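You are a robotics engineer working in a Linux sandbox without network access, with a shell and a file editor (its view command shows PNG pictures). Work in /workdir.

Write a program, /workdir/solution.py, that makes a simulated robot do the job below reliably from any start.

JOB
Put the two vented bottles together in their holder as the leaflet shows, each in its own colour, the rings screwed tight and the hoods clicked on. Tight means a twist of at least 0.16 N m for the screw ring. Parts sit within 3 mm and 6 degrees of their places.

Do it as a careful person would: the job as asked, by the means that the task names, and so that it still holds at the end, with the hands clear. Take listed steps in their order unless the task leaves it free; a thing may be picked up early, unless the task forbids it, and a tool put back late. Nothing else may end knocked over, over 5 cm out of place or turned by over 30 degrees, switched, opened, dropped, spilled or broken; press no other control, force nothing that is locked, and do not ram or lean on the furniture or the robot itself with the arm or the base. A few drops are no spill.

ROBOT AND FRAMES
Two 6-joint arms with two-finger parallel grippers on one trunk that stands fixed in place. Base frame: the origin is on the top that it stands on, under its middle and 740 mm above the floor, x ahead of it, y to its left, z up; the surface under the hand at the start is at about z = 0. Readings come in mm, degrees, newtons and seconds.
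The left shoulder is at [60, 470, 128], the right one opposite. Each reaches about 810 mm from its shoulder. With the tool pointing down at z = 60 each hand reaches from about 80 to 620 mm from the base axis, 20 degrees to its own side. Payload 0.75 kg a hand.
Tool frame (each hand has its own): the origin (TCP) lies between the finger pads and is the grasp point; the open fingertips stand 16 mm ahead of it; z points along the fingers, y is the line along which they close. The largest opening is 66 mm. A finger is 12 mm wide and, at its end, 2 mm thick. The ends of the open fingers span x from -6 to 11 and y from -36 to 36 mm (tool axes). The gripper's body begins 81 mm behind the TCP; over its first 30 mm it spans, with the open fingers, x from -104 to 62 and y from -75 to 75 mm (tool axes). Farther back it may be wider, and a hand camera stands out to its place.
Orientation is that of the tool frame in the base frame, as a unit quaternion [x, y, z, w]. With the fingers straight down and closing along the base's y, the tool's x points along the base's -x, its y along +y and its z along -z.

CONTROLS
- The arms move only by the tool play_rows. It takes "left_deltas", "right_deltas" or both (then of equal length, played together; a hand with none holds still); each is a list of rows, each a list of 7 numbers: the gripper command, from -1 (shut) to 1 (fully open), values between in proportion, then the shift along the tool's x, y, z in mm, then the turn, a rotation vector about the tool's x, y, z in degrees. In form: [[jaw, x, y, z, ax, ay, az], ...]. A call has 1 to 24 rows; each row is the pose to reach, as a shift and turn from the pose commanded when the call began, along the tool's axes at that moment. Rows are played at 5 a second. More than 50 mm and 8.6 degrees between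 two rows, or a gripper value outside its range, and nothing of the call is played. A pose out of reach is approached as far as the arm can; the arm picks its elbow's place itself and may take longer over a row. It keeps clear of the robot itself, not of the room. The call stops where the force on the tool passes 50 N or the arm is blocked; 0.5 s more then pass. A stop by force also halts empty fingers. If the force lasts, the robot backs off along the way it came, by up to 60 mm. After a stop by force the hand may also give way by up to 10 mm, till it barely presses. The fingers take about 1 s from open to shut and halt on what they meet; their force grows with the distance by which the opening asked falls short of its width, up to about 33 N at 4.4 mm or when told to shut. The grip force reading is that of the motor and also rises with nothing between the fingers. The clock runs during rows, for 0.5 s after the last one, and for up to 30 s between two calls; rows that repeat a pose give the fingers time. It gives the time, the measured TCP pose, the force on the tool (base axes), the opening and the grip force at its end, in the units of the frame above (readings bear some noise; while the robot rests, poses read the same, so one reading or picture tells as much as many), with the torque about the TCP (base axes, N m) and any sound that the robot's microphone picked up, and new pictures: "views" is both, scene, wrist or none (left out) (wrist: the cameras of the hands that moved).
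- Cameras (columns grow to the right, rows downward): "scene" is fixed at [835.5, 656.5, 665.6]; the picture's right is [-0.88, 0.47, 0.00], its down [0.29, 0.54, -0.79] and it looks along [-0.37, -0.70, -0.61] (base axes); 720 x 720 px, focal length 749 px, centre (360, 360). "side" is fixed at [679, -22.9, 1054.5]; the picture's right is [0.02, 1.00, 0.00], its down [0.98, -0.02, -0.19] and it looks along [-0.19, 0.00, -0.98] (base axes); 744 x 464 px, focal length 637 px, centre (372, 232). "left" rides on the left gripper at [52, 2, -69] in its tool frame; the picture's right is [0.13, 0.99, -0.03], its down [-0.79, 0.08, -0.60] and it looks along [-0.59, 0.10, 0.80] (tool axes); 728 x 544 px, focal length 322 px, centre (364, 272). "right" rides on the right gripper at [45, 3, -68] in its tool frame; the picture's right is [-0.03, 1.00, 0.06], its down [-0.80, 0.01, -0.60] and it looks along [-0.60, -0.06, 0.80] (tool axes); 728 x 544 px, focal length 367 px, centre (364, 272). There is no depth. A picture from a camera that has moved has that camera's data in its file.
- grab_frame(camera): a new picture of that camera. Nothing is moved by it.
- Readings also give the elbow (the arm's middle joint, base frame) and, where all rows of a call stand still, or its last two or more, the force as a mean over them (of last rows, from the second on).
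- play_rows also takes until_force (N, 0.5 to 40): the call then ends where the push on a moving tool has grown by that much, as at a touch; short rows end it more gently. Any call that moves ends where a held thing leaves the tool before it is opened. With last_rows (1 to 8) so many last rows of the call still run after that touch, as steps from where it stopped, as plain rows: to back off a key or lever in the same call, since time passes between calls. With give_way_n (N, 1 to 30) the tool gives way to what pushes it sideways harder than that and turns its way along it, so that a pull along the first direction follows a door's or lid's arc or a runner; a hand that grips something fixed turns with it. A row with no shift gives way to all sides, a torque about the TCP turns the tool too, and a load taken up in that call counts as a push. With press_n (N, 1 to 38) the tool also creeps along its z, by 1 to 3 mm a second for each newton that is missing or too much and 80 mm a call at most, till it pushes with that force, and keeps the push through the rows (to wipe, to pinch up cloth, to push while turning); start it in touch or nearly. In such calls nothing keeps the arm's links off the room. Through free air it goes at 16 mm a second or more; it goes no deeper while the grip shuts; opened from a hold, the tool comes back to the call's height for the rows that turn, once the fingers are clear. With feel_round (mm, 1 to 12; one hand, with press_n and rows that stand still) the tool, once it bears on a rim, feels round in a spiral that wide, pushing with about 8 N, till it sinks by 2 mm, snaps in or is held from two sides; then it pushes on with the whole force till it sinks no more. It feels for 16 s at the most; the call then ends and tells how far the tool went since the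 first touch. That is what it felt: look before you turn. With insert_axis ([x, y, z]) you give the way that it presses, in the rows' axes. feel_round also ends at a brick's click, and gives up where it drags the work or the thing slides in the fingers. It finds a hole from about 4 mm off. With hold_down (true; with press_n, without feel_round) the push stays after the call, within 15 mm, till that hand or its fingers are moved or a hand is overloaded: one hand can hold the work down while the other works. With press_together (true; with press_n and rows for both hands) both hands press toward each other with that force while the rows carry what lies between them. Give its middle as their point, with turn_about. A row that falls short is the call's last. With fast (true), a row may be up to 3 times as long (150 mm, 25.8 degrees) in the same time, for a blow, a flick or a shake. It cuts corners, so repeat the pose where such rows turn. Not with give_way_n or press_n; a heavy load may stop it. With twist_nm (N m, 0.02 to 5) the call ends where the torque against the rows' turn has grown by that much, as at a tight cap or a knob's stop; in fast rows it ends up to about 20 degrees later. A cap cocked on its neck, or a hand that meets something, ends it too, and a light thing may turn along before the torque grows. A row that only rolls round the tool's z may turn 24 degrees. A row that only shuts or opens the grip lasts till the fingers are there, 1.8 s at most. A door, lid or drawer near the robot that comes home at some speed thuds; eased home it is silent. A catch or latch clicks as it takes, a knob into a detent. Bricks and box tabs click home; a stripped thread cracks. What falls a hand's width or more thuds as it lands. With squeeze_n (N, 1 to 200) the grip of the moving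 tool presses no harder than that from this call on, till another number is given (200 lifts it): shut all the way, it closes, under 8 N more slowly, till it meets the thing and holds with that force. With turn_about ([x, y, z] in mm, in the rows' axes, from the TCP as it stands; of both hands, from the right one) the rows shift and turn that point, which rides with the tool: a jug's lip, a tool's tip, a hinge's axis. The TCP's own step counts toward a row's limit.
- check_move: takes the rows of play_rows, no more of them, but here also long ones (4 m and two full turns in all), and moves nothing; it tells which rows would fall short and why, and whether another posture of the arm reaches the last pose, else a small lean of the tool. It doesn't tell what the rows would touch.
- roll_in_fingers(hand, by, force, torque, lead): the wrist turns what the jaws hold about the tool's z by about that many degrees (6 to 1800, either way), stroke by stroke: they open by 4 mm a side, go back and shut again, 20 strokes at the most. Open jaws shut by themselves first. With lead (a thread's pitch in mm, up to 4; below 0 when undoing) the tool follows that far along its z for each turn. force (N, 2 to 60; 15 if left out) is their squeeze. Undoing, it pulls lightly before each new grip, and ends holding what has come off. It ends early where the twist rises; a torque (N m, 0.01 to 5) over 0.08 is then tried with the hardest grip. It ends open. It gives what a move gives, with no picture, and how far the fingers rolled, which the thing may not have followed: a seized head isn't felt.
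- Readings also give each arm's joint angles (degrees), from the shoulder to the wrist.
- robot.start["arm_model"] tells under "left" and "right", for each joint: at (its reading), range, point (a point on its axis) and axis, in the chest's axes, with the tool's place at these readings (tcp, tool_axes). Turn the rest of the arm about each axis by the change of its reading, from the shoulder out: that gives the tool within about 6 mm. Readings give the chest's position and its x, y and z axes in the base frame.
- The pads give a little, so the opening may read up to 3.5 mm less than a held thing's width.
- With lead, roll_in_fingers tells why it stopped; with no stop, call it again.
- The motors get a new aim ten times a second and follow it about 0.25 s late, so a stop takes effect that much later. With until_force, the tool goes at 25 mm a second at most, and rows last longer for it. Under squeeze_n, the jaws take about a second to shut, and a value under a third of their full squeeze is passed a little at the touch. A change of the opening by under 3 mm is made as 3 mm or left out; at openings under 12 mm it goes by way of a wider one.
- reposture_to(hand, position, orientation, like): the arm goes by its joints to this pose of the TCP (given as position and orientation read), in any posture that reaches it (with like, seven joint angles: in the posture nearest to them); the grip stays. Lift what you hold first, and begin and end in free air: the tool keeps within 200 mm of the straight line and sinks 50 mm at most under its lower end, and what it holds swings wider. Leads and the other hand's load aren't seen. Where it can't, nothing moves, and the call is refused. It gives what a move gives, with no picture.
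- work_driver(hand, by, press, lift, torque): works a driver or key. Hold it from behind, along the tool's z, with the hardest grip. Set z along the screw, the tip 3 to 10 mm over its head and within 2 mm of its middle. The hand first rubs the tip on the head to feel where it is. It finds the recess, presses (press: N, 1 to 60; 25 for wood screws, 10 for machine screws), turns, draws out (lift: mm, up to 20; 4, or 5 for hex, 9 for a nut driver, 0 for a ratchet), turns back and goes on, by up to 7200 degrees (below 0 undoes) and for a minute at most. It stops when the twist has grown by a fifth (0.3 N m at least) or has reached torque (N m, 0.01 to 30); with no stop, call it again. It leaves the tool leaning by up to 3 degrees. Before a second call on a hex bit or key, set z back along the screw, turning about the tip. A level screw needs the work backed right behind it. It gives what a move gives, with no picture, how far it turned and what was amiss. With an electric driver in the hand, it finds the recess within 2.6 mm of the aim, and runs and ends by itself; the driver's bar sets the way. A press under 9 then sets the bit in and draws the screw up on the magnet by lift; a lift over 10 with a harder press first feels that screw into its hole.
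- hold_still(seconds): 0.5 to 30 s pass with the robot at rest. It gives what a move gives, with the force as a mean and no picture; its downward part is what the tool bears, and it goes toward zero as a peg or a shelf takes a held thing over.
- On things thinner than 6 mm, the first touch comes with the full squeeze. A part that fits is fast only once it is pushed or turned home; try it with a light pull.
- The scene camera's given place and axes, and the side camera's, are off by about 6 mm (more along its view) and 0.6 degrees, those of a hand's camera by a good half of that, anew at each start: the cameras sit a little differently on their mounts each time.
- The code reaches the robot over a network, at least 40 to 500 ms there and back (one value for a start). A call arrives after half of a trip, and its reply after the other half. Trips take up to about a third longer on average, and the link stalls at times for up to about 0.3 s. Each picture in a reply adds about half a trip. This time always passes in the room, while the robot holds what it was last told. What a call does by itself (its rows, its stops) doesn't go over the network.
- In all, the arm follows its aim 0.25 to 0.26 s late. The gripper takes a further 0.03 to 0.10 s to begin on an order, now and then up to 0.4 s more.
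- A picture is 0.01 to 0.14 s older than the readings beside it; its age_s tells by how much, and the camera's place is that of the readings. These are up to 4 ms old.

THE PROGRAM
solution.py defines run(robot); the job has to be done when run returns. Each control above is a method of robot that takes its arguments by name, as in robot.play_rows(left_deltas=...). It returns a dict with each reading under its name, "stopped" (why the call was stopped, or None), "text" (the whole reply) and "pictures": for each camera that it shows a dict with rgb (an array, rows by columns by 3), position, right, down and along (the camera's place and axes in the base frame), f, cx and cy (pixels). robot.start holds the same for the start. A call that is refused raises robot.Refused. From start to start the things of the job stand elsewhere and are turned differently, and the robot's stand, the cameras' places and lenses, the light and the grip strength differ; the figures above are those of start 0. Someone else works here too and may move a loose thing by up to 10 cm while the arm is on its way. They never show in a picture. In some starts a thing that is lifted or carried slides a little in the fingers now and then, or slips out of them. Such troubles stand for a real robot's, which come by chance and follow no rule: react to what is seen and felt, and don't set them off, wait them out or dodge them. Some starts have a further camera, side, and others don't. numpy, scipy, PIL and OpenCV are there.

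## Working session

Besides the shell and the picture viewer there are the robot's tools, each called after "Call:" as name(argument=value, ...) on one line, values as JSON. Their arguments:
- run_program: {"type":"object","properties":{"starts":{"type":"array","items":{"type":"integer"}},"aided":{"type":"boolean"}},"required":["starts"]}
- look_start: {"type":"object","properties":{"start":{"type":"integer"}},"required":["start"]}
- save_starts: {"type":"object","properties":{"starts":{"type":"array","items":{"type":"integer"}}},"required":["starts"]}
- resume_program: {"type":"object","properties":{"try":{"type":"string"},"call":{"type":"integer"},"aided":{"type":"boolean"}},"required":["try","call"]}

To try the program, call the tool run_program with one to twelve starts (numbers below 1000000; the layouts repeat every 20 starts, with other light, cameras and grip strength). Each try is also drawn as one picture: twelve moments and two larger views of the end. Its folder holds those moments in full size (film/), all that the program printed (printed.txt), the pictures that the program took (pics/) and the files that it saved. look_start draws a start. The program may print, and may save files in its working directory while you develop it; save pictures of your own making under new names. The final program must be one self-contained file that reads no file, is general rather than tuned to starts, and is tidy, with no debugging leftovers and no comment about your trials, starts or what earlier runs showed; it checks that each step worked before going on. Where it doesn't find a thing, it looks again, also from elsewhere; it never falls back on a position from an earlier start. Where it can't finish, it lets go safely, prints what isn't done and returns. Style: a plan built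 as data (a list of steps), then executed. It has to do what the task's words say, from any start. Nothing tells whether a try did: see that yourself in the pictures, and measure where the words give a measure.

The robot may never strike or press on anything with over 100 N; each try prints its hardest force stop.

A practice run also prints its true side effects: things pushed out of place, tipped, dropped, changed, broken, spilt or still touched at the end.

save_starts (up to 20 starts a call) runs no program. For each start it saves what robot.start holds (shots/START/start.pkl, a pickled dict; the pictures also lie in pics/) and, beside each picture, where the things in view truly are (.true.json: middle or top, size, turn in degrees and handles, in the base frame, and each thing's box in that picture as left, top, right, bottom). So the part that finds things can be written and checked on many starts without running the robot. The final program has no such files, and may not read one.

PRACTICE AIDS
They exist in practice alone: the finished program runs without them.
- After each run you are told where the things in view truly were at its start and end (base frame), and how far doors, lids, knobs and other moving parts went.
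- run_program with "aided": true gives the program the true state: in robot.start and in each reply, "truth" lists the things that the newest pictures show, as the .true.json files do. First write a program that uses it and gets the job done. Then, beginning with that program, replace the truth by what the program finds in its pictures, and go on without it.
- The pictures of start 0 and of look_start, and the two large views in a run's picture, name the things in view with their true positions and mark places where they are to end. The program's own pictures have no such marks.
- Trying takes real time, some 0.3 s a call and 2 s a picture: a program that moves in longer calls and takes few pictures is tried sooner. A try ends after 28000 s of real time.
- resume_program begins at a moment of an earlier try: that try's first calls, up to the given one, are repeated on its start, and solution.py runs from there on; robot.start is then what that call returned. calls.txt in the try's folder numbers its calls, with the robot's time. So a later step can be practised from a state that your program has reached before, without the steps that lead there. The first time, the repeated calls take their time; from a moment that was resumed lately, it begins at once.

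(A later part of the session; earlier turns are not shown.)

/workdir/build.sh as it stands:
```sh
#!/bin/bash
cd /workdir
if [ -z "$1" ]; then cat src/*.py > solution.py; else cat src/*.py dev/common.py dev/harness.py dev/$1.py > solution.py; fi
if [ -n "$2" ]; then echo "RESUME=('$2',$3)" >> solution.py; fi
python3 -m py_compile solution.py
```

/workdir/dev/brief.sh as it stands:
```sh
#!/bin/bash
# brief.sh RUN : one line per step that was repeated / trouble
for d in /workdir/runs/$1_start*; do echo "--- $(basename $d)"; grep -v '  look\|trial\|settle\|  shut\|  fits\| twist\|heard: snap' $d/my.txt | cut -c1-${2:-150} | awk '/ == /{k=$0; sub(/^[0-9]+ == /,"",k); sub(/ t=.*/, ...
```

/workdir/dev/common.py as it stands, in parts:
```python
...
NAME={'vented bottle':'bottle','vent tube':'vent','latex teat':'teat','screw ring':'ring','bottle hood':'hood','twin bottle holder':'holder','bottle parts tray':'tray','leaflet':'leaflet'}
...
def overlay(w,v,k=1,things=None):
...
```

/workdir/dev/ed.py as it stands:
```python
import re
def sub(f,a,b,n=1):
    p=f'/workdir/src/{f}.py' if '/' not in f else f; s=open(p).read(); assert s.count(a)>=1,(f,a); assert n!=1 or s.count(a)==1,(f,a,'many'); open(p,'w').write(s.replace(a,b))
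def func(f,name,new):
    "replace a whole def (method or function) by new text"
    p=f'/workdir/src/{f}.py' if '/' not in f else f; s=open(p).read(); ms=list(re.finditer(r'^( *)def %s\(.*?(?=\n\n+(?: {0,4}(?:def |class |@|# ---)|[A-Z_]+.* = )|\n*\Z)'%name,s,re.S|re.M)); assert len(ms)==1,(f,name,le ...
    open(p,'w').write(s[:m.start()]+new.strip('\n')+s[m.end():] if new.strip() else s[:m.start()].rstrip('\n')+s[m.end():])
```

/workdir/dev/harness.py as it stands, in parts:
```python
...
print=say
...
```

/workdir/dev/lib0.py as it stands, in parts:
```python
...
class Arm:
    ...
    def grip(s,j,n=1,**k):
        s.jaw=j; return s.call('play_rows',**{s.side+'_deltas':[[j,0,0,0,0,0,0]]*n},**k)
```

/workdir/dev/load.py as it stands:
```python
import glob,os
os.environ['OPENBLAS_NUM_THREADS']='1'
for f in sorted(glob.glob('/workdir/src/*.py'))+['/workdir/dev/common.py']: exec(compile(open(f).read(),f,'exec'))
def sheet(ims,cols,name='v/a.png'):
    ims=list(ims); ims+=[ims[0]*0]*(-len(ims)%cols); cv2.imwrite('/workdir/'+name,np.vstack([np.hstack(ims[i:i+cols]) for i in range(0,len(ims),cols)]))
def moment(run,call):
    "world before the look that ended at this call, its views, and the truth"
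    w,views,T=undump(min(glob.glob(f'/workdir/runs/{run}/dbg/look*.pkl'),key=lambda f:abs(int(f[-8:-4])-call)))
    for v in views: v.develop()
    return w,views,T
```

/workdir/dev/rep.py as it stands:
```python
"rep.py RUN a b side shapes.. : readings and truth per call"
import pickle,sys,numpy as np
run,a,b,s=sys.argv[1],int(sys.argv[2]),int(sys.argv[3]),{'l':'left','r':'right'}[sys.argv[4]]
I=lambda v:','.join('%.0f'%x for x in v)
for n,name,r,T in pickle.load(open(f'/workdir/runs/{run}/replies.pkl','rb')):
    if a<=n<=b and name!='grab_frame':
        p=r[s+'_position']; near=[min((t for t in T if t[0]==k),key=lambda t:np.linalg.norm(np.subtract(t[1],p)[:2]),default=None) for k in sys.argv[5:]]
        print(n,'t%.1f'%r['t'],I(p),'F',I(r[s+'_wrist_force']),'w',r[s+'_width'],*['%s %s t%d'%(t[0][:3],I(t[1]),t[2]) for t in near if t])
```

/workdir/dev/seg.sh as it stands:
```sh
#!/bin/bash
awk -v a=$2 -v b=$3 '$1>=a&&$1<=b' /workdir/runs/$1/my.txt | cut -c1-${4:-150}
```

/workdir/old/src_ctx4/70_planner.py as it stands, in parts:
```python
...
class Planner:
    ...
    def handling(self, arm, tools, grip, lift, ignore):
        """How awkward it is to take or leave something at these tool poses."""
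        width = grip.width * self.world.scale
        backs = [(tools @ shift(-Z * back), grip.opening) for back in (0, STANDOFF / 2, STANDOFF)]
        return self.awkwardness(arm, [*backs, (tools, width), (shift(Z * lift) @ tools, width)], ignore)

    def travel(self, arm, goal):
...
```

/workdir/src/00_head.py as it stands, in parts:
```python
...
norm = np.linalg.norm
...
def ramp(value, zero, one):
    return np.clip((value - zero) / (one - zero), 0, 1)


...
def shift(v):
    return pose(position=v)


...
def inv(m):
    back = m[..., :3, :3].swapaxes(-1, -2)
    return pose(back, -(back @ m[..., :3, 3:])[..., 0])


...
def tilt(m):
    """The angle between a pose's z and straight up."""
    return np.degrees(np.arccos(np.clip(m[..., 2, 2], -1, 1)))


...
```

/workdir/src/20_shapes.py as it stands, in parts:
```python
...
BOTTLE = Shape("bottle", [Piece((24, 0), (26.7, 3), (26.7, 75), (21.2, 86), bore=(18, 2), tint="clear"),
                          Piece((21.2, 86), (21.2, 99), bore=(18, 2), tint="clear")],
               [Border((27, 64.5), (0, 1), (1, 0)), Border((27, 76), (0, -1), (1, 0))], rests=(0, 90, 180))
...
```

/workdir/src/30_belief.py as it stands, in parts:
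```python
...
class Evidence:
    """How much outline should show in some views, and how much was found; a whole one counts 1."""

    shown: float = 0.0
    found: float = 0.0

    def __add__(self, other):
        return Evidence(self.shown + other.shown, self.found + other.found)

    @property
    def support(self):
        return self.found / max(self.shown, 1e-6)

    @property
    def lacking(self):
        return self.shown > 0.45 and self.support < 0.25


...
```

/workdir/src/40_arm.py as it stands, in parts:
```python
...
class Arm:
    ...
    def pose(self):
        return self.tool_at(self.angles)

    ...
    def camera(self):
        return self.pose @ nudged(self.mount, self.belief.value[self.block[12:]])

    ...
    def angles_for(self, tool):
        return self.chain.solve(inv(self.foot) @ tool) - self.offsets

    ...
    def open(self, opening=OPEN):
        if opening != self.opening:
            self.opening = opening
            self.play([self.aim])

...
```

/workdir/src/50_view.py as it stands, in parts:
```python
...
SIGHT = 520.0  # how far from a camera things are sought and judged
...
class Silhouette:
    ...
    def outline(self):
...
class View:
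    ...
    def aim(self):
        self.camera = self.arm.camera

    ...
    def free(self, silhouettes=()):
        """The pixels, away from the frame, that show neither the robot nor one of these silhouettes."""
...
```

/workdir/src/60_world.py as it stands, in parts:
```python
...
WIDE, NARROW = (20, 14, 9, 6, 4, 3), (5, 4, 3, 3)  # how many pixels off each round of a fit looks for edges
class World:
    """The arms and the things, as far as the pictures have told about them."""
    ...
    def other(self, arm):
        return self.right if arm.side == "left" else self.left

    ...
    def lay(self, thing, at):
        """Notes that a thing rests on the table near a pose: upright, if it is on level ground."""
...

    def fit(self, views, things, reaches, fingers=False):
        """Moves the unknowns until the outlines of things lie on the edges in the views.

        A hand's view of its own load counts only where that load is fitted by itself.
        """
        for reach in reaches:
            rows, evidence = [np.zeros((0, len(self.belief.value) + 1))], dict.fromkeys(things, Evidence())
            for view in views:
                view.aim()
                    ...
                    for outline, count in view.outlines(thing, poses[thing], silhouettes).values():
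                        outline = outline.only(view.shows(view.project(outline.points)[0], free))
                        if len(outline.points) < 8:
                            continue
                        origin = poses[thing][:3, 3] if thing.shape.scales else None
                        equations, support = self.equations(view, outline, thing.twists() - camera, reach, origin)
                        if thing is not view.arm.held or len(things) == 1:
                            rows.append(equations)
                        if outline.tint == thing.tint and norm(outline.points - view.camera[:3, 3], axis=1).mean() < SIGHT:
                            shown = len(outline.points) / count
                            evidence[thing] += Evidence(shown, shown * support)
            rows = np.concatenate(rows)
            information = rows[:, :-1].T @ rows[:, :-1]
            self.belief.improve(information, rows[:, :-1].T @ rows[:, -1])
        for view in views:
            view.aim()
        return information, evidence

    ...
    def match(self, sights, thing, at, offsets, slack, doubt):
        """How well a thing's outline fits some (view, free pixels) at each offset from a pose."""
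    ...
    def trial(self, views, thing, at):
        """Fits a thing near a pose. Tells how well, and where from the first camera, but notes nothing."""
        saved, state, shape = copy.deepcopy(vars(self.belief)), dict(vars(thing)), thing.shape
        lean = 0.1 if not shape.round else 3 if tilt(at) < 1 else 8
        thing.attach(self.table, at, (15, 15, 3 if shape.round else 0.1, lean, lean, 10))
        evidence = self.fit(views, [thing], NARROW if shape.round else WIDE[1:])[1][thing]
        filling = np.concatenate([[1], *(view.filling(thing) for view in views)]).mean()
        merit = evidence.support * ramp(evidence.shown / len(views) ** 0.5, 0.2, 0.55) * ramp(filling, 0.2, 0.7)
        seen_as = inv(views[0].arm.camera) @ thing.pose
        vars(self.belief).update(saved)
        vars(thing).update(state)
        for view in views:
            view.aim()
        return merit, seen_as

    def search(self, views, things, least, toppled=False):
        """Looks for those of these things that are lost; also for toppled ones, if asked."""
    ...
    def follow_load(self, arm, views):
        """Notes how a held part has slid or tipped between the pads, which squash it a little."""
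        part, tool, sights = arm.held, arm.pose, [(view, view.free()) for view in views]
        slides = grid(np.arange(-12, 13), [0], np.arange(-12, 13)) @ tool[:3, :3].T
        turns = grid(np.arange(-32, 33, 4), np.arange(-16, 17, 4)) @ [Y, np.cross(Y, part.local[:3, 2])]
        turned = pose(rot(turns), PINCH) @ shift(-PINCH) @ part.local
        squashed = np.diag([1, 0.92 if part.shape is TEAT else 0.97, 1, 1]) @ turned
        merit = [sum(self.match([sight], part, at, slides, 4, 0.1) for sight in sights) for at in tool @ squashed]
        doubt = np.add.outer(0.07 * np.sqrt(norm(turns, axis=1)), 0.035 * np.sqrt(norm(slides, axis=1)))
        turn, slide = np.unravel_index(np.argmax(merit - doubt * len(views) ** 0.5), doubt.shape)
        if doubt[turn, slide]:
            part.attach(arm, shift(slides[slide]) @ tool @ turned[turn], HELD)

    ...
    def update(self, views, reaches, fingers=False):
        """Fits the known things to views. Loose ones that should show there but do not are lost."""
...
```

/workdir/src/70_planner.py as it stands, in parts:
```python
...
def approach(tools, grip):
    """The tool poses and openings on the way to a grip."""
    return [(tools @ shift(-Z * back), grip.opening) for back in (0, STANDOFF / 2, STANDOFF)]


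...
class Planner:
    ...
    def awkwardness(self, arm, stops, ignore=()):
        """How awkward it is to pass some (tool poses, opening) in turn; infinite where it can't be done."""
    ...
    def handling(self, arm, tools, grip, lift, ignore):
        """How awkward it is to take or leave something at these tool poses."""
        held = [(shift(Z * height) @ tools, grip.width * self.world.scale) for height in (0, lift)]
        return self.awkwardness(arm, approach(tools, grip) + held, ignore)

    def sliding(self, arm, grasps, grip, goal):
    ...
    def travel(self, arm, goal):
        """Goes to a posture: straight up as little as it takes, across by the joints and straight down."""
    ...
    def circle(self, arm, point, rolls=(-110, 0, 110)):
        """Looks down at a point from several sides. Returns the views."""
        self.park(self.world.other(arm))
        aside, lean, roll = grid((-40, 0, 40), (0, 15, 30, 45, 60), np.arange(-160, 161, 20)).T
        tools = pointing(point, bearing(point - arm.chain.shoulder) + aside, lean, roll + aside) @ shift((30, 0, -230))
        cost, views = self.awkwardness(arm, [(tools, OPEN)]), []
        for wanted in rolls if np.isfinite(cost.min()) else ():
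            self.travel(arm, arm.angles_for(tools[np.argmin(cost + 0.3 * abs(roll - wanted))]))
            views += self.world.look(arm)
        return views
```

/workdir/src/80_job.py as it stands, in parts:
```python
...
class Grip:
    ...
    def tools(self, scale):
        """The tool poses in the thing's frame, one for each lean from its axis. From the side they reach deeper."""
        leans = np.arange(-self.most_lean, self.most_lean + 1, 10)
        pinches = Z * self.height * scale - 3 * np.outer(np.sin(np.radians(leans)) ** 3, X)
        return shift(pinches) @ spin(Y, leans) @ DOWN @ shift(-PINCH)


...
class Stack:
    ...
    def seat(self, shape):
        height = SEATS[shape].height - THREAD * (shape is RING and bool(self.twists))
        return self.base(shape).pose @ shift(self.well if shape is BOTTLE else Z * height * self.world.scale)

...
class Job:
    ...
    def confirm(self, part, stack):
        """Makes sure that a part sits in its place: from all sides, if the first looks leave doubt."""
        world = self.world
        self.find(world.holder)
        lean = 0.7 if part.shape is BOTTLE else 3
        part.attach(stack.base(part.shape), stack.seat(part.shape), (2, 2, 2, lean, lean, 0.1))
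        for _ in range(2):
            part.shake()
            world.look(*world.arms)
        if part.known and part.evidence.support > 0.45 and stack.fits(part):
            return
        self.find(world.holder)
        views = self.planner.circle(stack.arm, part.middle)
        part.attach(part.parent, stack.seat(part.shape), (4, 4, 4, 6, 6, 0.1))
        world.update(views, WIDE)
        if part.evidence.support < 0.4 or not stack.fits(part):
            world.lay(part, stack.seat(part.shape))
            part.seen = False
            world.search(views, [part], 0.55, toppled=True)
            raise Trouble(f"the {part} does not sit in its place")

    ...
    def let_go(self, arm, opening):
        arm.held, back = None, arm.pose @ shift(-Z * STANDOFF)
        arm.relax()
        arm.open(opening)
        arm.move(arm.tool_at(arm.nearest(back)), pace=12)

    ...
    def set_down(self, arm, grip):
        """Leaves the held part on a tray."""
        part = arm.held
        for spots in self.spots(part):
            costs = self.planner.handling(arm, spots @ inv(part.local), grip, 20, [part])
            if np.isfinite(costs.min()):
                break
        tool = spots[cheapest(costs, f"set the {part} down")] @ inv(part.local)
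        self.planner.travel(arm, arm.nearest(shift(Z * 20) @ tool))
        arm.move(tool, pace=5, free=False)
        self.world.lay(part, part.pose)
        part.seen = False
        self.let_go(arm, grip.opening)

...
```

```bash
cd /workdir && ls runs/024_start43 && grep -l -i "not set down" -r runs/024_start*/*.txt; cat runs/024_start43/printed.txt | tail -5 | cut -c1-300; dev/brief.sh 024 130 | grep -v '#' | head -120
```

```text
calls.txt
dbg
film
film.png
my.txt
pics
plays.pkl
printed.txt
replies.pkl
solution.py
--- 024_start42
108 DROP orange bottle [ 455.0 -119.0  185.0]
111 DROPPED [([383.0, -43.0, 45.0], 0), ([444.0, -258.0, 20.0], 90)]
111 Trouble: the held thing left the tool
115 == fit the left bottle t=267 wall=668
189 Trouble: the orange bottle does not sit in its place
189 == fit the left bottle t=453 wall=889
193 Trouble: the orange bottle has moved
194 == fit the left bottle t=481 wall=911
210 Trouble: the fingers missed the orange bottle
212 == fit the left bottle t=531 wall=964
215 Trouble: the orange bottle has moved
216 == fit the left bottle t=541 wall=976
241 Trouble: the orange bottle has moved
242 == fit the left bottle t=633 wall=1071
251 Trouble: no posture to take the orange bottle
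251 == fit the left bottle t=655 wall=1094
251 Trouble: no posture to take the orange bottle
253 Not done: fit the left bottle; fit the right vent; fit the left vent; fit the right teat; fit the left teat; fit the right rin
253 END t=673 wall=1109 cpu=222 mem=387
--- 024_start43
52 Trouble: the holder has moved
53 == bring the holder within reach t=178 wall=523
182 DROP blue vent [506.0 146.0 151.0]
185 DROPPED [([400.0, -60.0, 73.0], 0), ([500.0, 167.0, 16.0], 76)]
185 Trouble: the held thing left the tool
190 == fit the left vent t=399 wall=801
218 Trouble: the left arm stopped: stopped in row 7 (left hand): the held thing left the tool; the commanded pose is now the measu
223 == fit the left vent t=476 wall=887
330 Trouble: the blue vent is not to be found
331 == fit the left vent t=838 wall=1241
442 Traceback (most recent call last):
  File "solution.py", line 2003, in logged
    try: act()
         ~~~^^
  File "solution.py", line 1638, in fit
    self.find(part)
    ~~~~~~~~~^^^^^^
  File "solution.py", line 1495, in find
    raise Trouble(f"the {thing} is not to be found")
<run_path>.Trouble: the blue vent is not to be found

During handling of the above exception, another exception occurred:

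Traceback (most recent call last):
  File "solution.py", line 1990, in run
    try: experiment(SPY)
         ~~~~~~~~~~^^^^^
  File "solution.py", line 2009, in experiment
    execute(robot,job,steps)
    ~~~~~~~^^^^^^^^^^^^^^^^^
  File "solution.py", line 1883, in execute
    if not attempt(robot, step.act):
           ~~~~~~~^^^^^^^^^^^^^^^^^
  File "solution.py", line 1872, in attempt
    act()
    ~~~^^
  File "solution.py", line 2006, in logged
    if sum(LOST)>1: raise SystemError(str(t))
                    ^^^^^^^^^^^^^^^^^^^^^^^^^
SystemError: the blue vent is not to be found

442 END t=1212 wall=1631 cpu=269 mem=385
--- 024_start44
66 == bring the holder within reach t=195 wall=400
82 == bring the holder within reach t=228 wall=452
241 DROP latex teat [ 466.0 -192.0   91.0]
244 DROPPED [([468.0, -191.0, 21.0], 0), ([399.0, 249.0, 21.0], 0)]
244 Trouble: the held thing left the tool
249 == fit the right teat t=486 wall=792
432 DROP orange ring [480.0 225.0  60.0]
435 DROPPED [([420.0, -51.0, 109.0], 0), ([485.0, 223.0, 11.0], 0)]
435 Trouble: the held thing left the tool
439 == fit the left ring t=778 wall=1176
563   MISFIT teal hood 3.6,1.6,3.1 t1.2 0.7/0.37
563 Trouble: the teal hood does not go in
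565 == fit the right hood t=979 wall=1512
663 Both bottles are put together in the holder.
663 END t=1113 wall=1721 cpu=140 mem=389
--- 024_start45
75 DROP teal bottle [ 479.0 -341.0  168.0]
78 DROPPED [([505.0, -286.0, 27.0], 90), ([514.0, 326.0, 49.0], 0)]
78 Trouble: the held thing left the tool
81 == fit the right bottle t=224 wall=608
104 == fit the right bottle t=283 wall=671
202 == fit the right vent t=473 wall=900
331 DROP latex teat [473.0 111.0 137.0]
334 DROPPED [([423.0, -54.0, 123.0], 0), ([486.0, 8.0, 9.0], 114)]
334 Trouble: the held thing left the tool
339 == fit the left teat t=703 wall=1163
357 Trouble: no posture to take the latex teat
358 == fit the left teat t=772 wall=1249
358 Trouble: no posture to take the latex teat
359 == fit the left teat t=775 wall=1254
359 Trouble: no posture to take the latex teat
360 == fit the left teat t=779 wall=1259
360 Trouble: no posture to take the latex teat
360 == fit the left teat t=779 wall=1261
360 Trouble: no posture to take the latex teat
360 == fit the left teat t=779 wall=1264
360 Trouble: no posture to take the latex teat
360 == fit the left teat t=779 wall=1266
360 Trouble: no posture to take the latex teat
362 Not done: fit the left teat; fit the right ring; screw the right ring tight; fit the left ring; screw the left ring tight; fit
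362 END t=797 wall=1282 cpu=204 mem=388
--- 024_start46
174 DROP blue vent [374.0  35.0 246.0]
177 DROPPED [([368.0, -72.0, 67.0], 0), ([377.0, 43.0, 71.0], 11)]
177 Trouble: the held thing left the tool
181 == fit the left vent t=367 wall=823
288 Trouble: the blue vent is not to be found
290 == fit the left vent t=735 wall=1189
400 Traceback (most recent call last):
  File "solution.py", line 2003, in logged
    try: act()
         ~~~^^
  File "solution.py", line 1638, in fit
    self.find(part)
    ~~~~~~~~~^^^^^^
  File "solution.py", line 1495, in find
```

```bash
cd /workdir && python3 - <<'E'
import sys; sys.path.insert(0,'dev')
from ed import *
sub('60_world','''        """Notes how a held part has slid or tipped between the pads, which squash it a little."""
        part, tool, sights = arm.held, arm.pose, [(view, view.free()) for view in views]
''','''        """Notes how a held part has slid or tipped between the pads, which squash it a little.

        The other hand's view is trusted only as to the tipping.
        """
        part, tool, merit = arm.held, arm.pose, 0
''')
sub('60_world','''        merit = [sum(self.match([sight], part, at, slides, 4, 0.1) for sight in sights) for at in tool @ squashed]
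''','''        for view, free in ((view, view.free()) for view in views):
            fits = np.array([self.match([(view, free)], part, at, slides, 4, 0.1) for at in tool @ squashed])
            merit = merit + (fits if view.arm.held else fits.max(1, keepdims=True))
''')
sub('70_planner','''        held = [(shift(Z * height) @ tools, grip.width * self.world.scale) for height in (0, lift)]
        return self.awkwardness(arm, approach(tools, grip) + held, ignore)
''','''        width = grip.width * self.world.scale
        closing = [(tools, opening) for opening in np.arange(width, grip.opening - 4, 8)]
        return self.awkwardness(arm, [*approach(tools, grip), *closing, (shift(Z * lift) @ tools, width)], ignore)
''')
sub('60_world','''    def fit(self, views, things, reaches, fingers=False):''','''    def lose(self, thing, at):
        """Notes that a thing has to be looked for, first of all near a pose."""
        self.lay(thing, at)
        thing.seen = False

    def fit(self, views, things, reaches, fingers=False):''')
sub('80_job','''            world.lay(part, stack.seat(part.shape))
            part.seen = False
''','''            world.lose(part, stack.seat(part.shape))
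''')
sub('80_job','''        self.world.lay(part, part.pose)
        part.seen = False
        self.let_go(arm, grip.opening)''','''        self.world.lose(part, part.pose)
        self.let_go(arm, grip.opening)''')
E
dev/seg.sh 024_start42 108 253 150 | grep -v settle
```

```text
108 DROP orange bottle [ 455.0 -119.0  185.0]
109    # play_rows ['heard: thud'] None
111 DROPPED [([383.0, -43.0, 45.0], 0), ([444.0, -258.0, 20.0], 90)]
111 Trouble: the held thing left the tool
115 == fit the left bottle t=267 wall=668
117   look r tea 1.0/0.67 [-0.1,-4.7,4.7 t0/0] ven 0.2/0.00 [33.1,-1.8,30.9 t0/76] bot 0.6/0.86 [-0.4,-3.2,4.1 t0/0]
120   look r bot 1.0/0.90 [-0.3,-3.5,4.1 t0/0] LOST rin 0.8/0.05 [-10.4,-1.8,4.0 t1/0] tra 0.4/0.92 [0.2,-3.1,4.1 t0/0]
123   look r tea 0.6/0.94 [-0.0,-4.7,4.7 t0/0] lea 0.2/0.92 [-0.7,-2.7,4.5 t0/0] hol 0.2/1.00 [0.4,-3.3,4.8 t0/0]
123     trial orange bottle 0.41 [388.0  67.0  -0.0] t2 3
123     trial orange bottle 0.41 [ 498.0 -267.0   90.0] t177 3
123     trial orange bottle 0.43 [ 439.0 -224.0   25.0] t92 3
123     trial orange bottle 0.38 [391.0 127.0  91.0] t172 3
127   look r hol 0.5/0.87 [0.5,-3.2,4.8 t0/0] lea 0.1/0.70 [-0.7,-2.7,4.5 t0/0] tra 0.5/0.74 [0.8,-2.2,4.0 t0/0]
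130   look r hol 0.2/1.00 [0.5,-3.2,4.8 t0/0] tea 1.0/0.91 [0.4,-3.3,4.5 t0/0] rin 1.0/0.84 [0.9,-2.9,4.0 t1/0]
133   look r hol 0.4/1.00 [0.5,-3.2,4.8 t0/0] tra 0.1/0.27 [0.2,-3.0,4.0 t0/0]
133     trial orange bottle 0.48 [230.0 251.0  -5.0] t3 3
133     trial orange bottle 0.44 [ 404.0 -164.0   -4.0] t1 3
133     trial orange bottle 0.52 [228.0 248.0  -5.0] t4 3
133     trial orange bottle 0.45 [ 401.0 -182.0   91.0] t176 3
136   look r LOST ven 1.0/0.05 [33.3,-1.6,30.8 t0/76] tra 0.3/0.76 [0.3,-2.9,4.0 t0/0] hoo 0.7/0.72 [-0.8,-3.3,4.1 t0/0]
139   look r tra 0.3/0.94 [0.3,-2.9,4.0 t0/0]
142   look r tea 1.0/0.66 [0.1,-4.5,4.6 t0/0] tra 0.6/0.78 [0.3,-2.9,4.0 t0/0] hoo 0.3/0.52 [-0.7,-3.3,4.0 t0/0]
142     trial orange bottle 0.91 [ 453.0 -217.0   23.0] t90 3
142     trial orange bottle 0.91 [ 428.0 -346.0   23.0] t90 3
142     trial orange bottle 0.57 [ 509.0 -268.0   91.0] t171 3
145   look r tea 0.5/0.78 [0.0,-4.4,4.5 t0/0] bot 1.0/1.00 [-7.4,-43.1,2.9 t90/90] tra 0.4/0.79 [0.3,-2.8,3.9 t0/0]
147   look r bot 1.0/0.94 [-7.5,-43.2,2.9 t90/90] tea 0.6/0.69 [0.0,-4.4,4.4 t0/0] tra 0.2/0.59 [0.2,-2.8,3.8 t0/0]
153   shut r 48.3 lean 40 [ 38 -37  63 -25  96 144]
155   look r bot 0.0/0.00 [-7.3,-43.5,3.0 t90/90] tra 0.2/0.50 [0.2,-2.8,3.8 t0/0] tea 0.4/0.01 [0.0,-4.4,4.3 t0/0]
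160   look r bot 0.7/0.99 [0.3,-4.7,-37.6 t1/180] hol 1.1/0.99 [0.2,-4.1,4.5 t0/0] bot 0.4/1.00 [-0.4,-4.4,3.7 t0/0]
166   look r bot 0.7/1.00 [-0.2,-4.0,-37.8 t0/179] hol 1.0/0.98 [0.2,-4.5,4.4 t0/0] bot 0.5/0.71 [-0.4,-4.7,3.6 t0/0]
172   look r bot 0.7/1.00 [-0.3,-3.9,-37.8 t0/179] hol 0.9/0.99 [0.2,-4.6,4.4 t0/0] bot 0.6/0.00 [-0.5,-3.9,3.6 t0/0]
172   fits orange bottle 1.0,0.9,0.3 t0.4 0.7/1.00
176   look r bot 2.0/0.00 [1.3,-5.2,4.9 t0/180] bot 2.0/0.89 [-0.2,-2.5,3.5 t0/0] hol 1.4/0.95 [0.7,-4.0,4.3 t0/0]
178   look r bot 2.0/0.00 [1.2,-5.3,4.9 t0/180] bot 2.0/0.91 [-0.2,-2.7,3.4 t0/0] hol 1.4/0.95 [0.7,-4.1,4.2 t0/0]
183   look l lea 0.2/0.95 [-0.6,-2.4,3.9 t0/0] bot 1.0/0.00 [1.4,-5.4,5.1 t0/180] bot 1.0/0.85 [-0.3,-2.4,3.3 t0/0]
186   look l bot 1.0/0.00 [1.3,-5.3,5.1 t0/180] lea 0.2/1.00 [-0.6,-2.4,3.9 t0/0] tea 0.6/0.99 [0.6,-3.0,3.8 t0/0]
189   look l bot 1.0/0.00 [1.3,-5.3,5.1 t0/180] tea 0.8/1.00 [0.6,-3.0,3.8 t0/0] bot 1.0/0.87 [-0.4,-2.2,3.4 t0/0]
189   look l lea 0.9/0.96 [-0.6,-2.3,3.8 t0/0] bot 3.0/0.00 [0.6,-4.4,5.0 t5/180] bot 2.7/0.88 [-0.5,-2.2,3.3 t0/0]
189     trial orange bottle 0.44 [ 425.0 -172.0   90.0] t175 3
189     trial orange bottle 0.53 [383.0 152.0  89.0] t171 3
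189     trial orange bottle 0.68 [ 494.0 -246.0   90.0] t172 3
189     trial orange bottle 0.37 [ 429.0 -190.0    8.0] t77 3
189 Trouble: the orange bottle does not sit in its place
189 == fit the left bottle t=453 wall=889
193   look r LOST bot 1.0/0.00 [105.3,-191.7,1.0 t168/0] tea 1.0/1.00 [-0.0,-4.1,3.8 t0/0] tra 0.3/0.98 [0.2,-2.7,3.2 t0/0]
193     trial orange bottle 0.53 [ 492.0 -261.0   -3.0] t2 1
193     trial orange bottle 0.36 [ 435.0 -171.0   -5.0] t1 1
193     trial orange bottle 0.37 [ 417.0 -119.0   -6.0] t2 1
193     trial orange bottle 0.38 [ 375.0 -205.0   -2.0] t0 1
193 Trouble: the orange bottle has moved
194 == fit the left bottle t=481 wall=911
196   look r tra 0.5/0.50 [0.1,-2.7,3.2 t0/0] tea 1.0/0.98 [-0.1,-4.1,3.8 t0/0] hoo 0.3/0.36 [-0.9,-3.1,3.2 t0/0]
199   look r tea 0.7/1.00 [0.0,-4.1,3.7 t0/0] tra 0.5/0.90 [0.2,-2.7,3.1 t0/0] hoo 0.3/0.82 [-0.8,-3.1,3.2 t0/0]
202   look r tea 1.0/0.99 [-0.0,-4.1,3.7 t0/0] tra 0.8/0.89 [0.2,-2.8,3.1 t0/0] hoo 1.0/0.97 [-0.9,-3.2,3.2 t0/0]
202     trial orange bottle 0.36 [ 305.0 -219.0   -5.0] t0 3
202     trial orange bottle 0.36 [ 487.0 -266.0   -2.0] t1 3
202     trial orange bottle 0.48 [ 499.0 -270.0   90.0] t173 3
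202     trial orange bottle 0.38 [ 521.0 -245.0   77.0] t150 3
202     trial orange bottle 0.56 [ 477.0 -241.0   81.0] t154 3
202     trial orange bottle 0.36 [ 305.0 -219.0   -5.0] t0 3
204   look r bot 1.0/0.28 [107.0,-211.3,-7.8 t157/0] tra 0.4/0.66 [0.1,-2.8,3.1 t0/0] hoo 0.3/0.92 [-0.9,-3.2,3.2 t0/0]
206   look r bot 1.0/0.51 [108.2,-211.1,-7.7 t158/0] tra 0.3/0.74 [0.1,-2.8,3.1 t0/0] hoo 0.2/0.98 [-0.9,-3.3,3.2 t0/0]
210   shut r 0.0 lean 48 [  8 -35  64  45  84  57]
210 Trouble: the fingers missed the orange bottle
212 == fit the left bottle t=531 wall=964
215   look r LOST bot 1.0/0.00 [108.1,-211.1,-7.7 t158/0] tra 0.5/0.76 [0.1,-2.9,3.1 t0/0] tea 0.3/0.99 [-0.1,-4.2,3.6 t0/0]
215     trial orange bottle 0.45 [ 512.0 -291.0   -1.0] t2 1
215     trial orange bottle 0.45 [ 563.0 -352.0   -5.0] t1 1
215 Trouble: the orange bottle has moved
216 == fit the left bottle t=541 wall=976
220   look r tra 0.5/0.79 [0.2,-2.8,3.1 t0/0] hoo 0.5/0.72 [-0.8,-3.2,3.1 t0/0] tea 1.0/0.55 [0.0,-4.2,3.5 t0/0]
223   look r tra 0.6/0.92 [0.2,-2.9,3.0 t0/0] tea 0.8/0.97 [-0.0,-4.2,3.5 t0/0] hoo 0.5/0.87 [-0.8,-3.3,3.1 t0/0]
226   look r tea 1.0/1.00 [-0.0,-4.2,3.5 t0/0] tra 0.8/0.82 [0.2,-2.9,3.0 t0/0] hoo 1.0/0.99 [-0.8,-3.3,3.1 t0/0]
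226     trial orange bottle 0.38 [448.0  41.0  -5.0] t2 3
226     trial orange bottle 0.41 [ 532.0 -268.0   71.0] t152 3
226     trial orange bottle 0.51 [ 474.0 -267.0   72.0] t154 3
226     trial orange bottle 0.44 [ 501.0 -270.0   87.0] t172 3
226     trial orange bottle 0.45 [ 509.0 -242.0   69.0] t147 3
230   look r tra 0.4/0.70 [0.1,-2.9,3.0 t0/0] hoo 0.5/0.76 [-0.9,-3.4,3.1 t0/0] bot 1.0/0.89 [-0.4,-2.4,3.1 t0/0]
233   look r tra 0.3/0.93 [0.1,-2.9,3.0 t0/0]
236   look r tea 1.0/0.97 [-0.1,-4.3,3.4 t0/0] tra 0.7/0.93 [0.0,-3.0,3.0 t0/0] hoo 0.3/0.95 [-1.0,-3.4,3.1 t0/0]
236     trial orange bottle 0.65 [ 471.0 -273.0   72.0] t154 3
236     trial orange bottle 0.71 [ 530.0 -269.0   69.0] t155 3
236     trial orange bottle 0.45 [ 487.0 -283.0   91.0] t168 3
239   look r bot 1.0/0.42 [126.0,-230.0,-20.2 t154/0] tra 0.3/0.84 [0.0,-3.0,3.0 t0/0]
241   look r LOST bot 1.0/0.22 [125.9,-230.1,-20.3 t154/0]
241     trial orange bottle 0.37 [ 514.0 -255.0   -2.0] t1 1
241 Trouble: the orange bottle has moved
242 == fit the left bottle t=633 wall=1071
245   look r tra 0.5/0.78 [0.1,-3.0,3.0 t0/0] hoo 1.0/0.79 [-0.9,-3.4,3.0 t0/0] tea 1.0/0.83 [-0.1,-4.2,3.4 t0/0]
248   look r tra 0.5/0.92 [0.1,-3.0,3.0 t0/0] hoo 0.3/0.64 [-0.9,-3.4,3.0 t0/0] tea 0.5/1.00 [-0.1,-4.3,3.4 t0/0]
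251   look r tra 0.7/0.86 [0.0,-3.1,3.0 t0/0] tea 0.9/1.00 [-0.1,-4.3,3.4 t0/0] hoo 1.0/0.98 [-0.9,-3.5,3.0 t0/0]
251     trial orange bottle 0.71 [ 527.0 -272.0   63.0] t158 3
251 Trouble: no posture to take the orange bottle
251 == fit the left bottle t=655 wall=1094
251 Trouble: no posture to take the orange bottle
253 Not done: fit the left bottle; fit the right vent; fit the left vent; fit the right teat; fit the left teat; fit the right ring; screw the right r
253 END t=673 wall=1109 cpu=222 mem=387
```

```bash
cd /workdir/dev && cat > /tmp/b1.py <<'E'
from load import *
LOG=[]
old=World.equations
def eq(s,view,outline,*a,**k):
    r=old(s,view,outline,*a,**k); LOG.append((outline.tint,len(outline.points),r[1])); return r
World.equations=eq
ot=World.trial
def tr(s,views,x,at):
    LOG.clear(); m,sa=ot(s,views,x,at); L=LOG[-len(LOG)//4:]; c=[(n,q) for t,n,q in L if t=='clear']
    print('  %.2f'%m,(views[0].camera@sa)[:3,3].round(),'t%.0f'%tilt(views[0].camera@sa),'clear',['%.2f'%q for n,q in c]); return m,sa
World.trial=tr
def views_of(run,calls):
    vs=[]
    w,views,T=moment(run,calls[-1])
    for c in calls[:-1]:
        v=moment(run,c)[1][0]; v.arm.belief=v.other.belief=w.belief; vs.append(v)
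    w.update(views,WIDE); vs+=views
    for v in vs: v.aim()
    return w,vs,T
if __name__=='__main__':
  for run,calls,tint in (('024_start42',(117,120,123),'orange'),('024_start42',(136,139,142),'orange'),('024_start42',(230,233,236),'orange'),('024_start45',(83,86,89),'teal')):
    w,vs,T=views_of(run,calls); x=next(p for p in w.parts if p.shape is BOTTLE and p.tint==tint); x.seen=False
    print(run,calls,[(t['centre'],t['tilt']) for t in T if 'bottle'==NAME.get(t['name'])]); w.search(vs,[x],.55,True)
    if calls[0]==117: sheet([overlay(w,v,.7) for v in vs],3)
E
cp /tmp/b1.py b1.py; python3 b1.py
```

```text
024_start42 (117, 120, 123) [([383.0, -43.0, 45.0], 0), ([444.0, -258.0, 20.0], 90)]
  0.41 [ 498.0 -267.0   90.0] t177 clear ['0.04', '0.00']
  0.43 [ 439.0 -224.0   25.0] t92 clear ['0.14', '0.07', '0.01']
  0.38 [391.0 127.0  91.0] t172 clear ['0.01']
  0.26 [381.0   8.0  25.0] t91 clear ['0.19']
  0.02 [ 454.0 -124.0  139.0] t6 clear ['0.01', '0.01', '0.00']
024_start42 (136, 139, 142) [([383.0, -43.0, 45.0], 0), ([444.0, -258.0, 20.0], 90)]
  0.91 [ 453.0 -217.0   23.0] t90 clear ['0.61', '0.59', '0.64']
  0.91 [ 428.0 -346.0   23.0] t90 clear ['0.11', '0.19']
  0.57 [ 509.0 -268.0   91.0] t171 clear ['0.06', '0.09', '0.04']
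  0.19 [474.0 -78.0 150.0] t39 clear ['0.02']
  0.01 [ 454.0 -124.0  139.0] t6 clear ['0.00', '0.00']
024_start42 (230, 233, 236) [([384.0, -47.0, 45.0], 0), ([396.0, 62.0, 45.0], 180)]
  0.65 [ 471.0 -273.0   72.0] t154 clear ['0.05', '0.02', '0.03']
  0.71 [ 530.0 -269.0   69.0] t155 clear ['0.18', '0.01', '0.06']
  0.45 [ 487.0 -283.0   91.0] t168 clear ['0.03', '0.20', '0.09']
  0.28 [ 416.0 -103.0   90.0] t177 clear ['0.06', '0.00']
  0.00 [ 485.0 -242.0   80.0] t158 clear ['0.02', '0.03', '0.05']
024_start45 (83, 86, 89) [([505.0, -286.0, 27.0], 90), ([514.0, 326.0, 49.0], 0)]
  0.92 [ 494.0 -329.0   30.0] t91 clear ['0.72', '0.73', '0.67']
  0.91 [ 539.0 -203.0   28.0] t89 clear ['0.09', '0.08', '0.20']
  0.42 [ 544.0 -206.0   28.0] t88 clear ['0.00', '0.02', '0.05']
  0.33 [ 504.0 -333.0   32.0] t91 clear ['0.12', '0.18', '0.13']
  0.00 [ 478.0 -340.0  122.0] t1 clear ['0.13', '0.10', '0.01']
```

View /workdir/v/a.png

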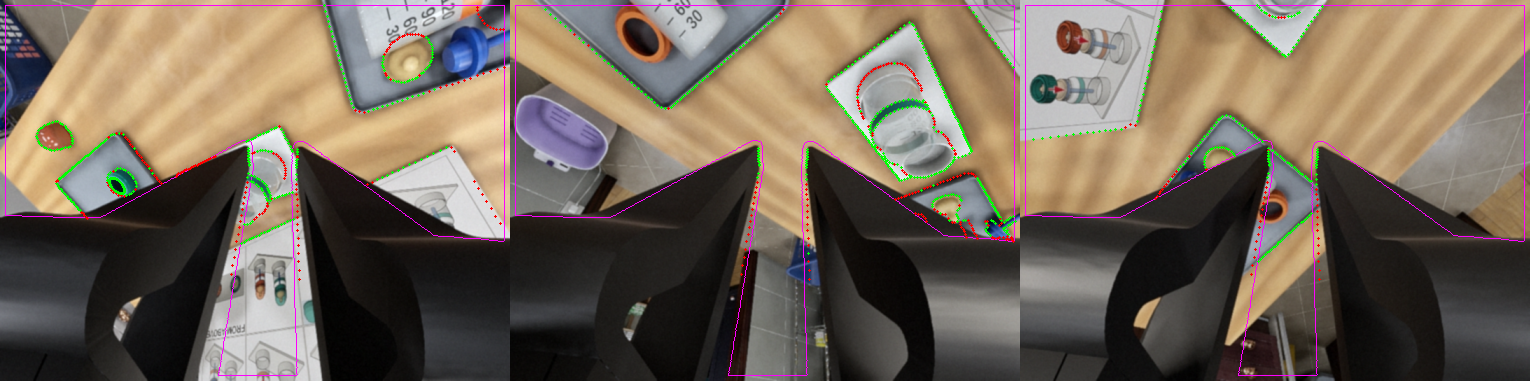

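```bash
cd /workdir && python3 - <<'E'
import sys; sys.path.insert(0,'dev')
from ed import *
sub('30_belief','''    found: float = 0.0

    def __add__(self, other):
        return Evidence(self.shown + other.shown, self.found + other.found)
''','''    found: float = 0.0
    clear: float = 0.0  # how much was found of the outline of its clear pieces

    def __add__(self, other):
        return Evidence(self.shown + other.shown, self.found + other.found, self.clear + other.clear)
''')
sub('60_world','''                        if outline.tint == thing.tint and norm(outline.points - view.camera[:3, 3], axis=1).mean() < SIGHT:
                            shown = len(outline.points) / count
                            evidence[thing] += Evidence(shown, shown * support)
''','''                        if norm(outline.points - view.camera[:3, 3], axis=1).mean() < SIGHT:
                            shown = len(outline.points) / count
                            evidence[thing] += (Evidence(shown, shown * support) if outline.tint == thing.tint
                                                else Evidence(clear=shown * support))
''')
sub('60_world','''        seen_as = inv(views[0].arm.camera) @ thing.pose
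''','''        if shape is BOTTLE:  # its band alone looks the same either way up
            merit *= 0.7 + 0.3 * ramp(evidence.clear / (evidence.shown + 0.01), 0.1, 0.4)
        seen_as = inv(views[0].arm.camera) @ thing.pose
''')
sub('70_planner','''            self.travel(arm, arm.angles_for(tools[np.argmin(cost + 0.3 * abs(roll - wanted))]))
''','''            self.travel(arm, arm.angles_for(tools[np.argmin(cost + 0.3 * abs(roll - wanted))]))
            if not arm.held:
                arm.open()
''')
E
grep -n DROP runs/024_start58/my.txt | cut -c1-150; awk '$1>=530' runs/024_start58/my.txt | grep -v 'settle\|  look' | cut -c1-130 | head -90
```

```text
220:481 DROP teal hood [481.0 360.0  73.0]
221:484 DROPPED [([478.0, 366.0, 23.0], 0), ([531.0, -318.0, 23.0], 0)]
254:555 DROP orange hood [424.0  41.0 217.0]
255:558 DROPPED [([395.0, -57.0, 138.0], 0), ([526.0, -176.0, 26.0], 113)]
530   fits teal hood -0.6,-0.9,1.3 t0.4 1.1/0.63
530 == click the right hood on t=897 wall=1557
541    # play_rows ['heard: snap'] None
541   twist [10:8] [18:16]
545 == fit the left hood t=927 wall=1597
552   shut r 49.6 lean 29 [ 10 -54  90  32  39 -75]
555 DROP orange hood [424.0  41.0 217.0]
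558 DROPPED [([395.0, -57.0, 138.0], 0), ([526.0, -176.0, 26.0], 113)]
558 Trouble: the held thing left the tool
561 == fit the left hood t=957 wall=1631
571     trial orange hood 0.39 [ 527.0 -190.0    7.0] t1 3
571     trial orange hood 0.62 [ 531.0 -167.0   35.0] t102 3
571     trial orange hood 0.74 [ 521.0 -177.0   47.0] t176 3
571     trial orange hood 0.65 [ 511.0 -174.0   33.0] t102 3
571     trial orange hood 0.71 [ 522.0 -168.0   34.0] t109 3
576 Trouble: the orange hood has moved
577 == fit the left hood t=1024 wall=1703
587   shut r 49.6 lean 53 [  15  -36   64   55   70 -118]
594 == fit the left hood t=1067 wall=1754
604     trial orange hood 0.39 [ 533.0 -228.0    9.0] t1 3
604     trial orange hood 0.85 [ 526.0 -234.0   48.0] t177 3
604     trial orange hood 0.78 [ 520.0 -234.0   46.0] t141 3
604     trial orange hood 0.53 [ 527.0 -242.0   24.0] t47 3
604     trial orange hood 0.51 [ 526.0 -248.0   37.0] t95 3
614   shut r 49.2 lean 39 [ 14 -47  78  45  54  83]
621 == fit the left hood t=1143 wall=1841
629     trial orange hood 0.44 [ 538.0 -202.0   11.0] t4 3
629     trial orange hood 0.78 [ 532.0 -205.0   48.0] t176 3
629     trial orange hood 0.66 [ 527.0 -210.0   44.0] t134 3
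629     trial orange hood 0.52 [ 525.0 -207.0   44.0] t135 3
629     trial orange hood 0.62 [ 538.0 -202.0   47.0] t153 3
635   shut r 49.2 lean 38 [ 17 -42  69  41  59  84]
641 == fit the left hood t=1204 wall=1912
649     trial orange hood 0.45 [ 530.0 -198.0   11.0] t1 3
649     trial orange hood 0.85 [ 523.0 -203.0   48.0] t176 3
649     trial orange hood 0.72 [ 519.0 -208.0   45.0] t135 3
649     trial orange hood 0.58 [ 517.0 -204.0   45.0] t138 3
649     trial orange hood 0.50 [ 523.0 -209.0   47.0] t151 3
656   shut r 49.6 lean 37 [ 18 -45  74  41  54  86]
662 == fit the left hood t=1265 wall=1988
670     trial orange hood 0.56 [ 519.0 -201.0   13.0] t3 3
670     trial orange hood 0.85 [ 517.0 -207.0   48.0] t177 3
670     trial orange hood 0.70 [ 513.0 -211.0   45.0] t138 3
670     trial orange hood 0.63 [ 511.0 -208.0   44.0] t136 3
670     trial orange hood 0.57 [ 517.0 -211.0   46.0] t151 3
677   shut r 49.8 lean 38 [ 17 -43  72  42  59  80]
683 == fit the left hood t=1326 wall=2059
691     trial orange hood 0.50 [ 526.0 -193.0   11.0] t3 3
691     trial orange hood 0.84 [ 520.0 -198.0   48.0] t176 3
691     trial orange hood 0.69 [ 515.0 -202.0   44.0] t136 3
691     trial orange hood 0.56 [ 514.0 -198.0   44.0] t137 3
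691     trial orange hood 0.61 [ 518.0 -203.0   45.0] t143 3
701   shut r 49.6 lean 36 [ 18 -43  71  39  58  84]
708 Not done: fit the left hood; click the left hood on; slide the holder back; check the bottles with the hands clear
708 END t=1393 wall=2133 cpu=240 mem=385
```

```bash
cd /workdir && grep -n "clear: float\|its band alone\|if not arm.held:\|def lose\|roll(170" src/*.py && ./build.sh && python3 dev/rep.py 024_start58 585 660 r hood | awk '{print}' | cut -c1-110 | sed -n '1,60p'
```

```text
src/30_belief.py:45:    clear: float = 0.0  # how much was found of the outline of its clear pieces
src/60_world.py:67:    def lose(self, thing, at):
src/60_world.py:221:        if shape is BOTTLE:  # its band alone looks the same either way up
src/70_planner.py:111:            if not arm.held:
src/80_job.py:30:    clear: float  # how far above its place it can move sideways
src/80_job.py:341:            arm.roll(170 if stroke > 1 else 300)
src/80_job.py:451:            if not arm.held:
585 t1044.3 522,-188,36 F -1,-1,-1 w 66.0 hoo 526,-176,26 t113
586 t1045.4 522,-187,36 F 5,1,0 w 66.0 hoo 526,-176,26 t113
587 t1047.3 523,-187,37 F 4,1,-0 w 49.6 hoo 525,-175,26 t113
588 t1049.0 523,-188,54 F -0,0,-4 w 49.6 hoo 525,-176,43 t113
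589 t1053.1 524,-206,52 F 9,3,-3 w 49.6 hoo 523,-195,41 t121
590 t1057.2 524,-245,50 F 8,2,-3 w 49.6 hoo 523,-229,42 t149
591 t1061.1 524,-260,50 F 8,1,-2 w 49.6 hoo 527,-244,41 t155
592 t1063.4 524,-259,35 F -0,0,6 w 49.6 hoo 528,-243,26 t154
593 t1064.5 524,-259,31 F 1,1,3 w 65.6 hoo 530,-234,23 t180
594 t1067.2 523,-300,84 F -0,1,-5 w 65.6 hoo 530,-234,23 t180
595 t1072.0 510,-292,112 F 1,-1,-3 w 65.6 hoo 530,-234,23 t180
596 t1076.7 496,-288,187 F 2,0,-2 w 65.6 hoo 530,-234,23 t180
597 t1081.1 492,-290,225 F -0,-1,-4 w 65.6 hoo 530,-234,23 t180
599 t1085.1 469,-283,219 F 6,3,2 w 65.6 hoo 530,-234,23 t180
600 t1088.8 450,-279,213 F 7,2,3 w 65.6 hoo 530,-234,23 t180
602 t1092.7 460,-258,219 F -4,-3,-2 w 65.6 hoo 530,-234,23 t180
603 t1096.2 468,-236,221 F -6,-4,-2 w 65.6 hoo 530,-234,23 t180
605 t1113.0 520,-280,87 F 1,1,2 w 65.6 hoo 530,-234,23 t180
607 t1115.1 524,-257,52 F 2,-0,2 w 65.6 hoo 530,-234,23 t180
609 t1117.2 524,-240,34 F -6,-2,1 w 65.6 hoo 530,-234,23 t180
610 t1118.3 526,-241,35 F 3,2,-1 w 65.6 hoo 530,-234,23 t180
611 t1119.4 527,-242,34 F 4,0,-1 w 65.6 hoo 530,-234,23 t180
612 t1120.5 526,-241,35 F 5,1,-2 w 65.6 hoo 530,-234,23 t180
613 t1121.6 526,-241,35 F 5,2,0 w 65.6 hoo 530,-234,23 t180
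614 t1123.5 526,-241,35 F 4,2,-0 w 49.2 hoo 530,-234,23 t180
615 t1125.2 524,-241,52 F -1,0,-4 w 49.0 hoo 528,-234,41 t179
616 t1129.3 523,-245,51 F -7,-1,1 w 49.0 hoo 529,-236,41 t150
617 t1133.2 524,-250,52 F -2,0,2 w 49.0 hoo 530,-237,48 t100
618 t1137.1 524,-253,53 F -3,0,1 w 49.0 hoo 529,-239,50 t92
619 t1139.4 524,-253,33 F 0,0,2 w 49.0 hoo 528,-240,29 t92
620 t1140.5 523,-254,32 F 1,0,2 w 66.0 hoo 523,-209,26 t162
621 t1143.2 523,-302,73 F -0,2,-4 w 66.0 hoo 536,-205,23 t180
622 t1147.7 492,-291,222 F 0,-0,-4 w 66.0 hoo 536,-205,23 t180
624 t1151.7 469,-285,218 F 8,3,2 w 66.0 hoo 536,-205,23 t180
625 t1155.1 448,-280,213 F 5,2,0 w 66.0 hoo 536,-205,23 t180
627 t1159.3 459,-258,218 F -3,-2,-1 w 66.0 hoo 536,-205,23 t180
628 t1162.8 468,-237,222 F -5,-3,-3 w 66.0 hoo 536,-205,23 t180
630 t1178.8 534,-252,88 F -4,0,1 w 66.0 hoo 536,-205,23 t180
632 t1180.9 534,-229,54 F 2,0,3 w 66.0 hoo 536,-205,23 t180
634 t1183.3 533,-212,36 F 1,1,3 w 66.0 hoo 536,-205,23 t180
635 t1185.0 532,-212,34 F -4,-1,2 w 49.2 hoo 535,-205,23 t180
636 t1186.7 532,-212,52 F -0,0,-4 w 49.0 hoo 535,-205,41 t180
637 t1192.3 528,-234,52 F 8,2,-2 w 49.0 hoo 535,-222,45 t121
638 t1197.6 525,-252,53 F 8,2,-2 w 49.0 hoo 530,-239,49 t93
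639 t1199.9 524,-252,32 F 0,1,2 w 49.0 hoo 528,-238,28 t92
640 t1201.0 524,-252,32 F 1,0,2 w 66.0 hoo 527,-203,23 t180
641 t1203.6 524,-301,73 F -1,0,-3 w 66.0 hoo 527,-203,23 t180
642 t1208.2 493,-289,222 F 2,0,-3 w 66.0 hoo 527,-203,23 t180
644 t1212.1 470,-283,219 F 7,3,2 w 66.0 hoo 527,-203,23 t180
645 t1215.6 450,-279,215 F 5,2,1 w 66.0 hoo 527,-203,23 t180
647 t1219.6 460,-257,216 F -5,-3,-3 w 66.0 hoo 527,-203,23 t180
648 t1223.1 468,-237,220 F -6,-4,-3 w 66.0 hoo 527,-203,23 t180
650 t1239.5 523,-247,89 F 1,0,2 w 66.0 hoo 527,-203,23 t180
652 t1241.6 524,-224,52 F 1,-0,2 w 66.0 hoo 527,-203,23 t180
654 t1243.7 521,-212,33 F -6,-3,1 w 66.0 hoo 527,-203,23 t180
655 t1245.0 524,-210,34 F 2,0,0 w 66.0 hoo 527,-203,23 t180
656 t1246.7 525,-210,35 F 1,0,0 w 49.6 hoo 529,-203,23 t180
657 t1248.4 525,-210,53 F -0,-0,-3 w 49.6 hoo 529,-203,41 t180
658 t1253.9 526,-233,51 F 0,0,2 w 49.6 hoo 533,-222,43 t125
659 t1259.4 525,-253,51 F 0,1,1 w 49.6 hoo 530,-239,47 t94
```

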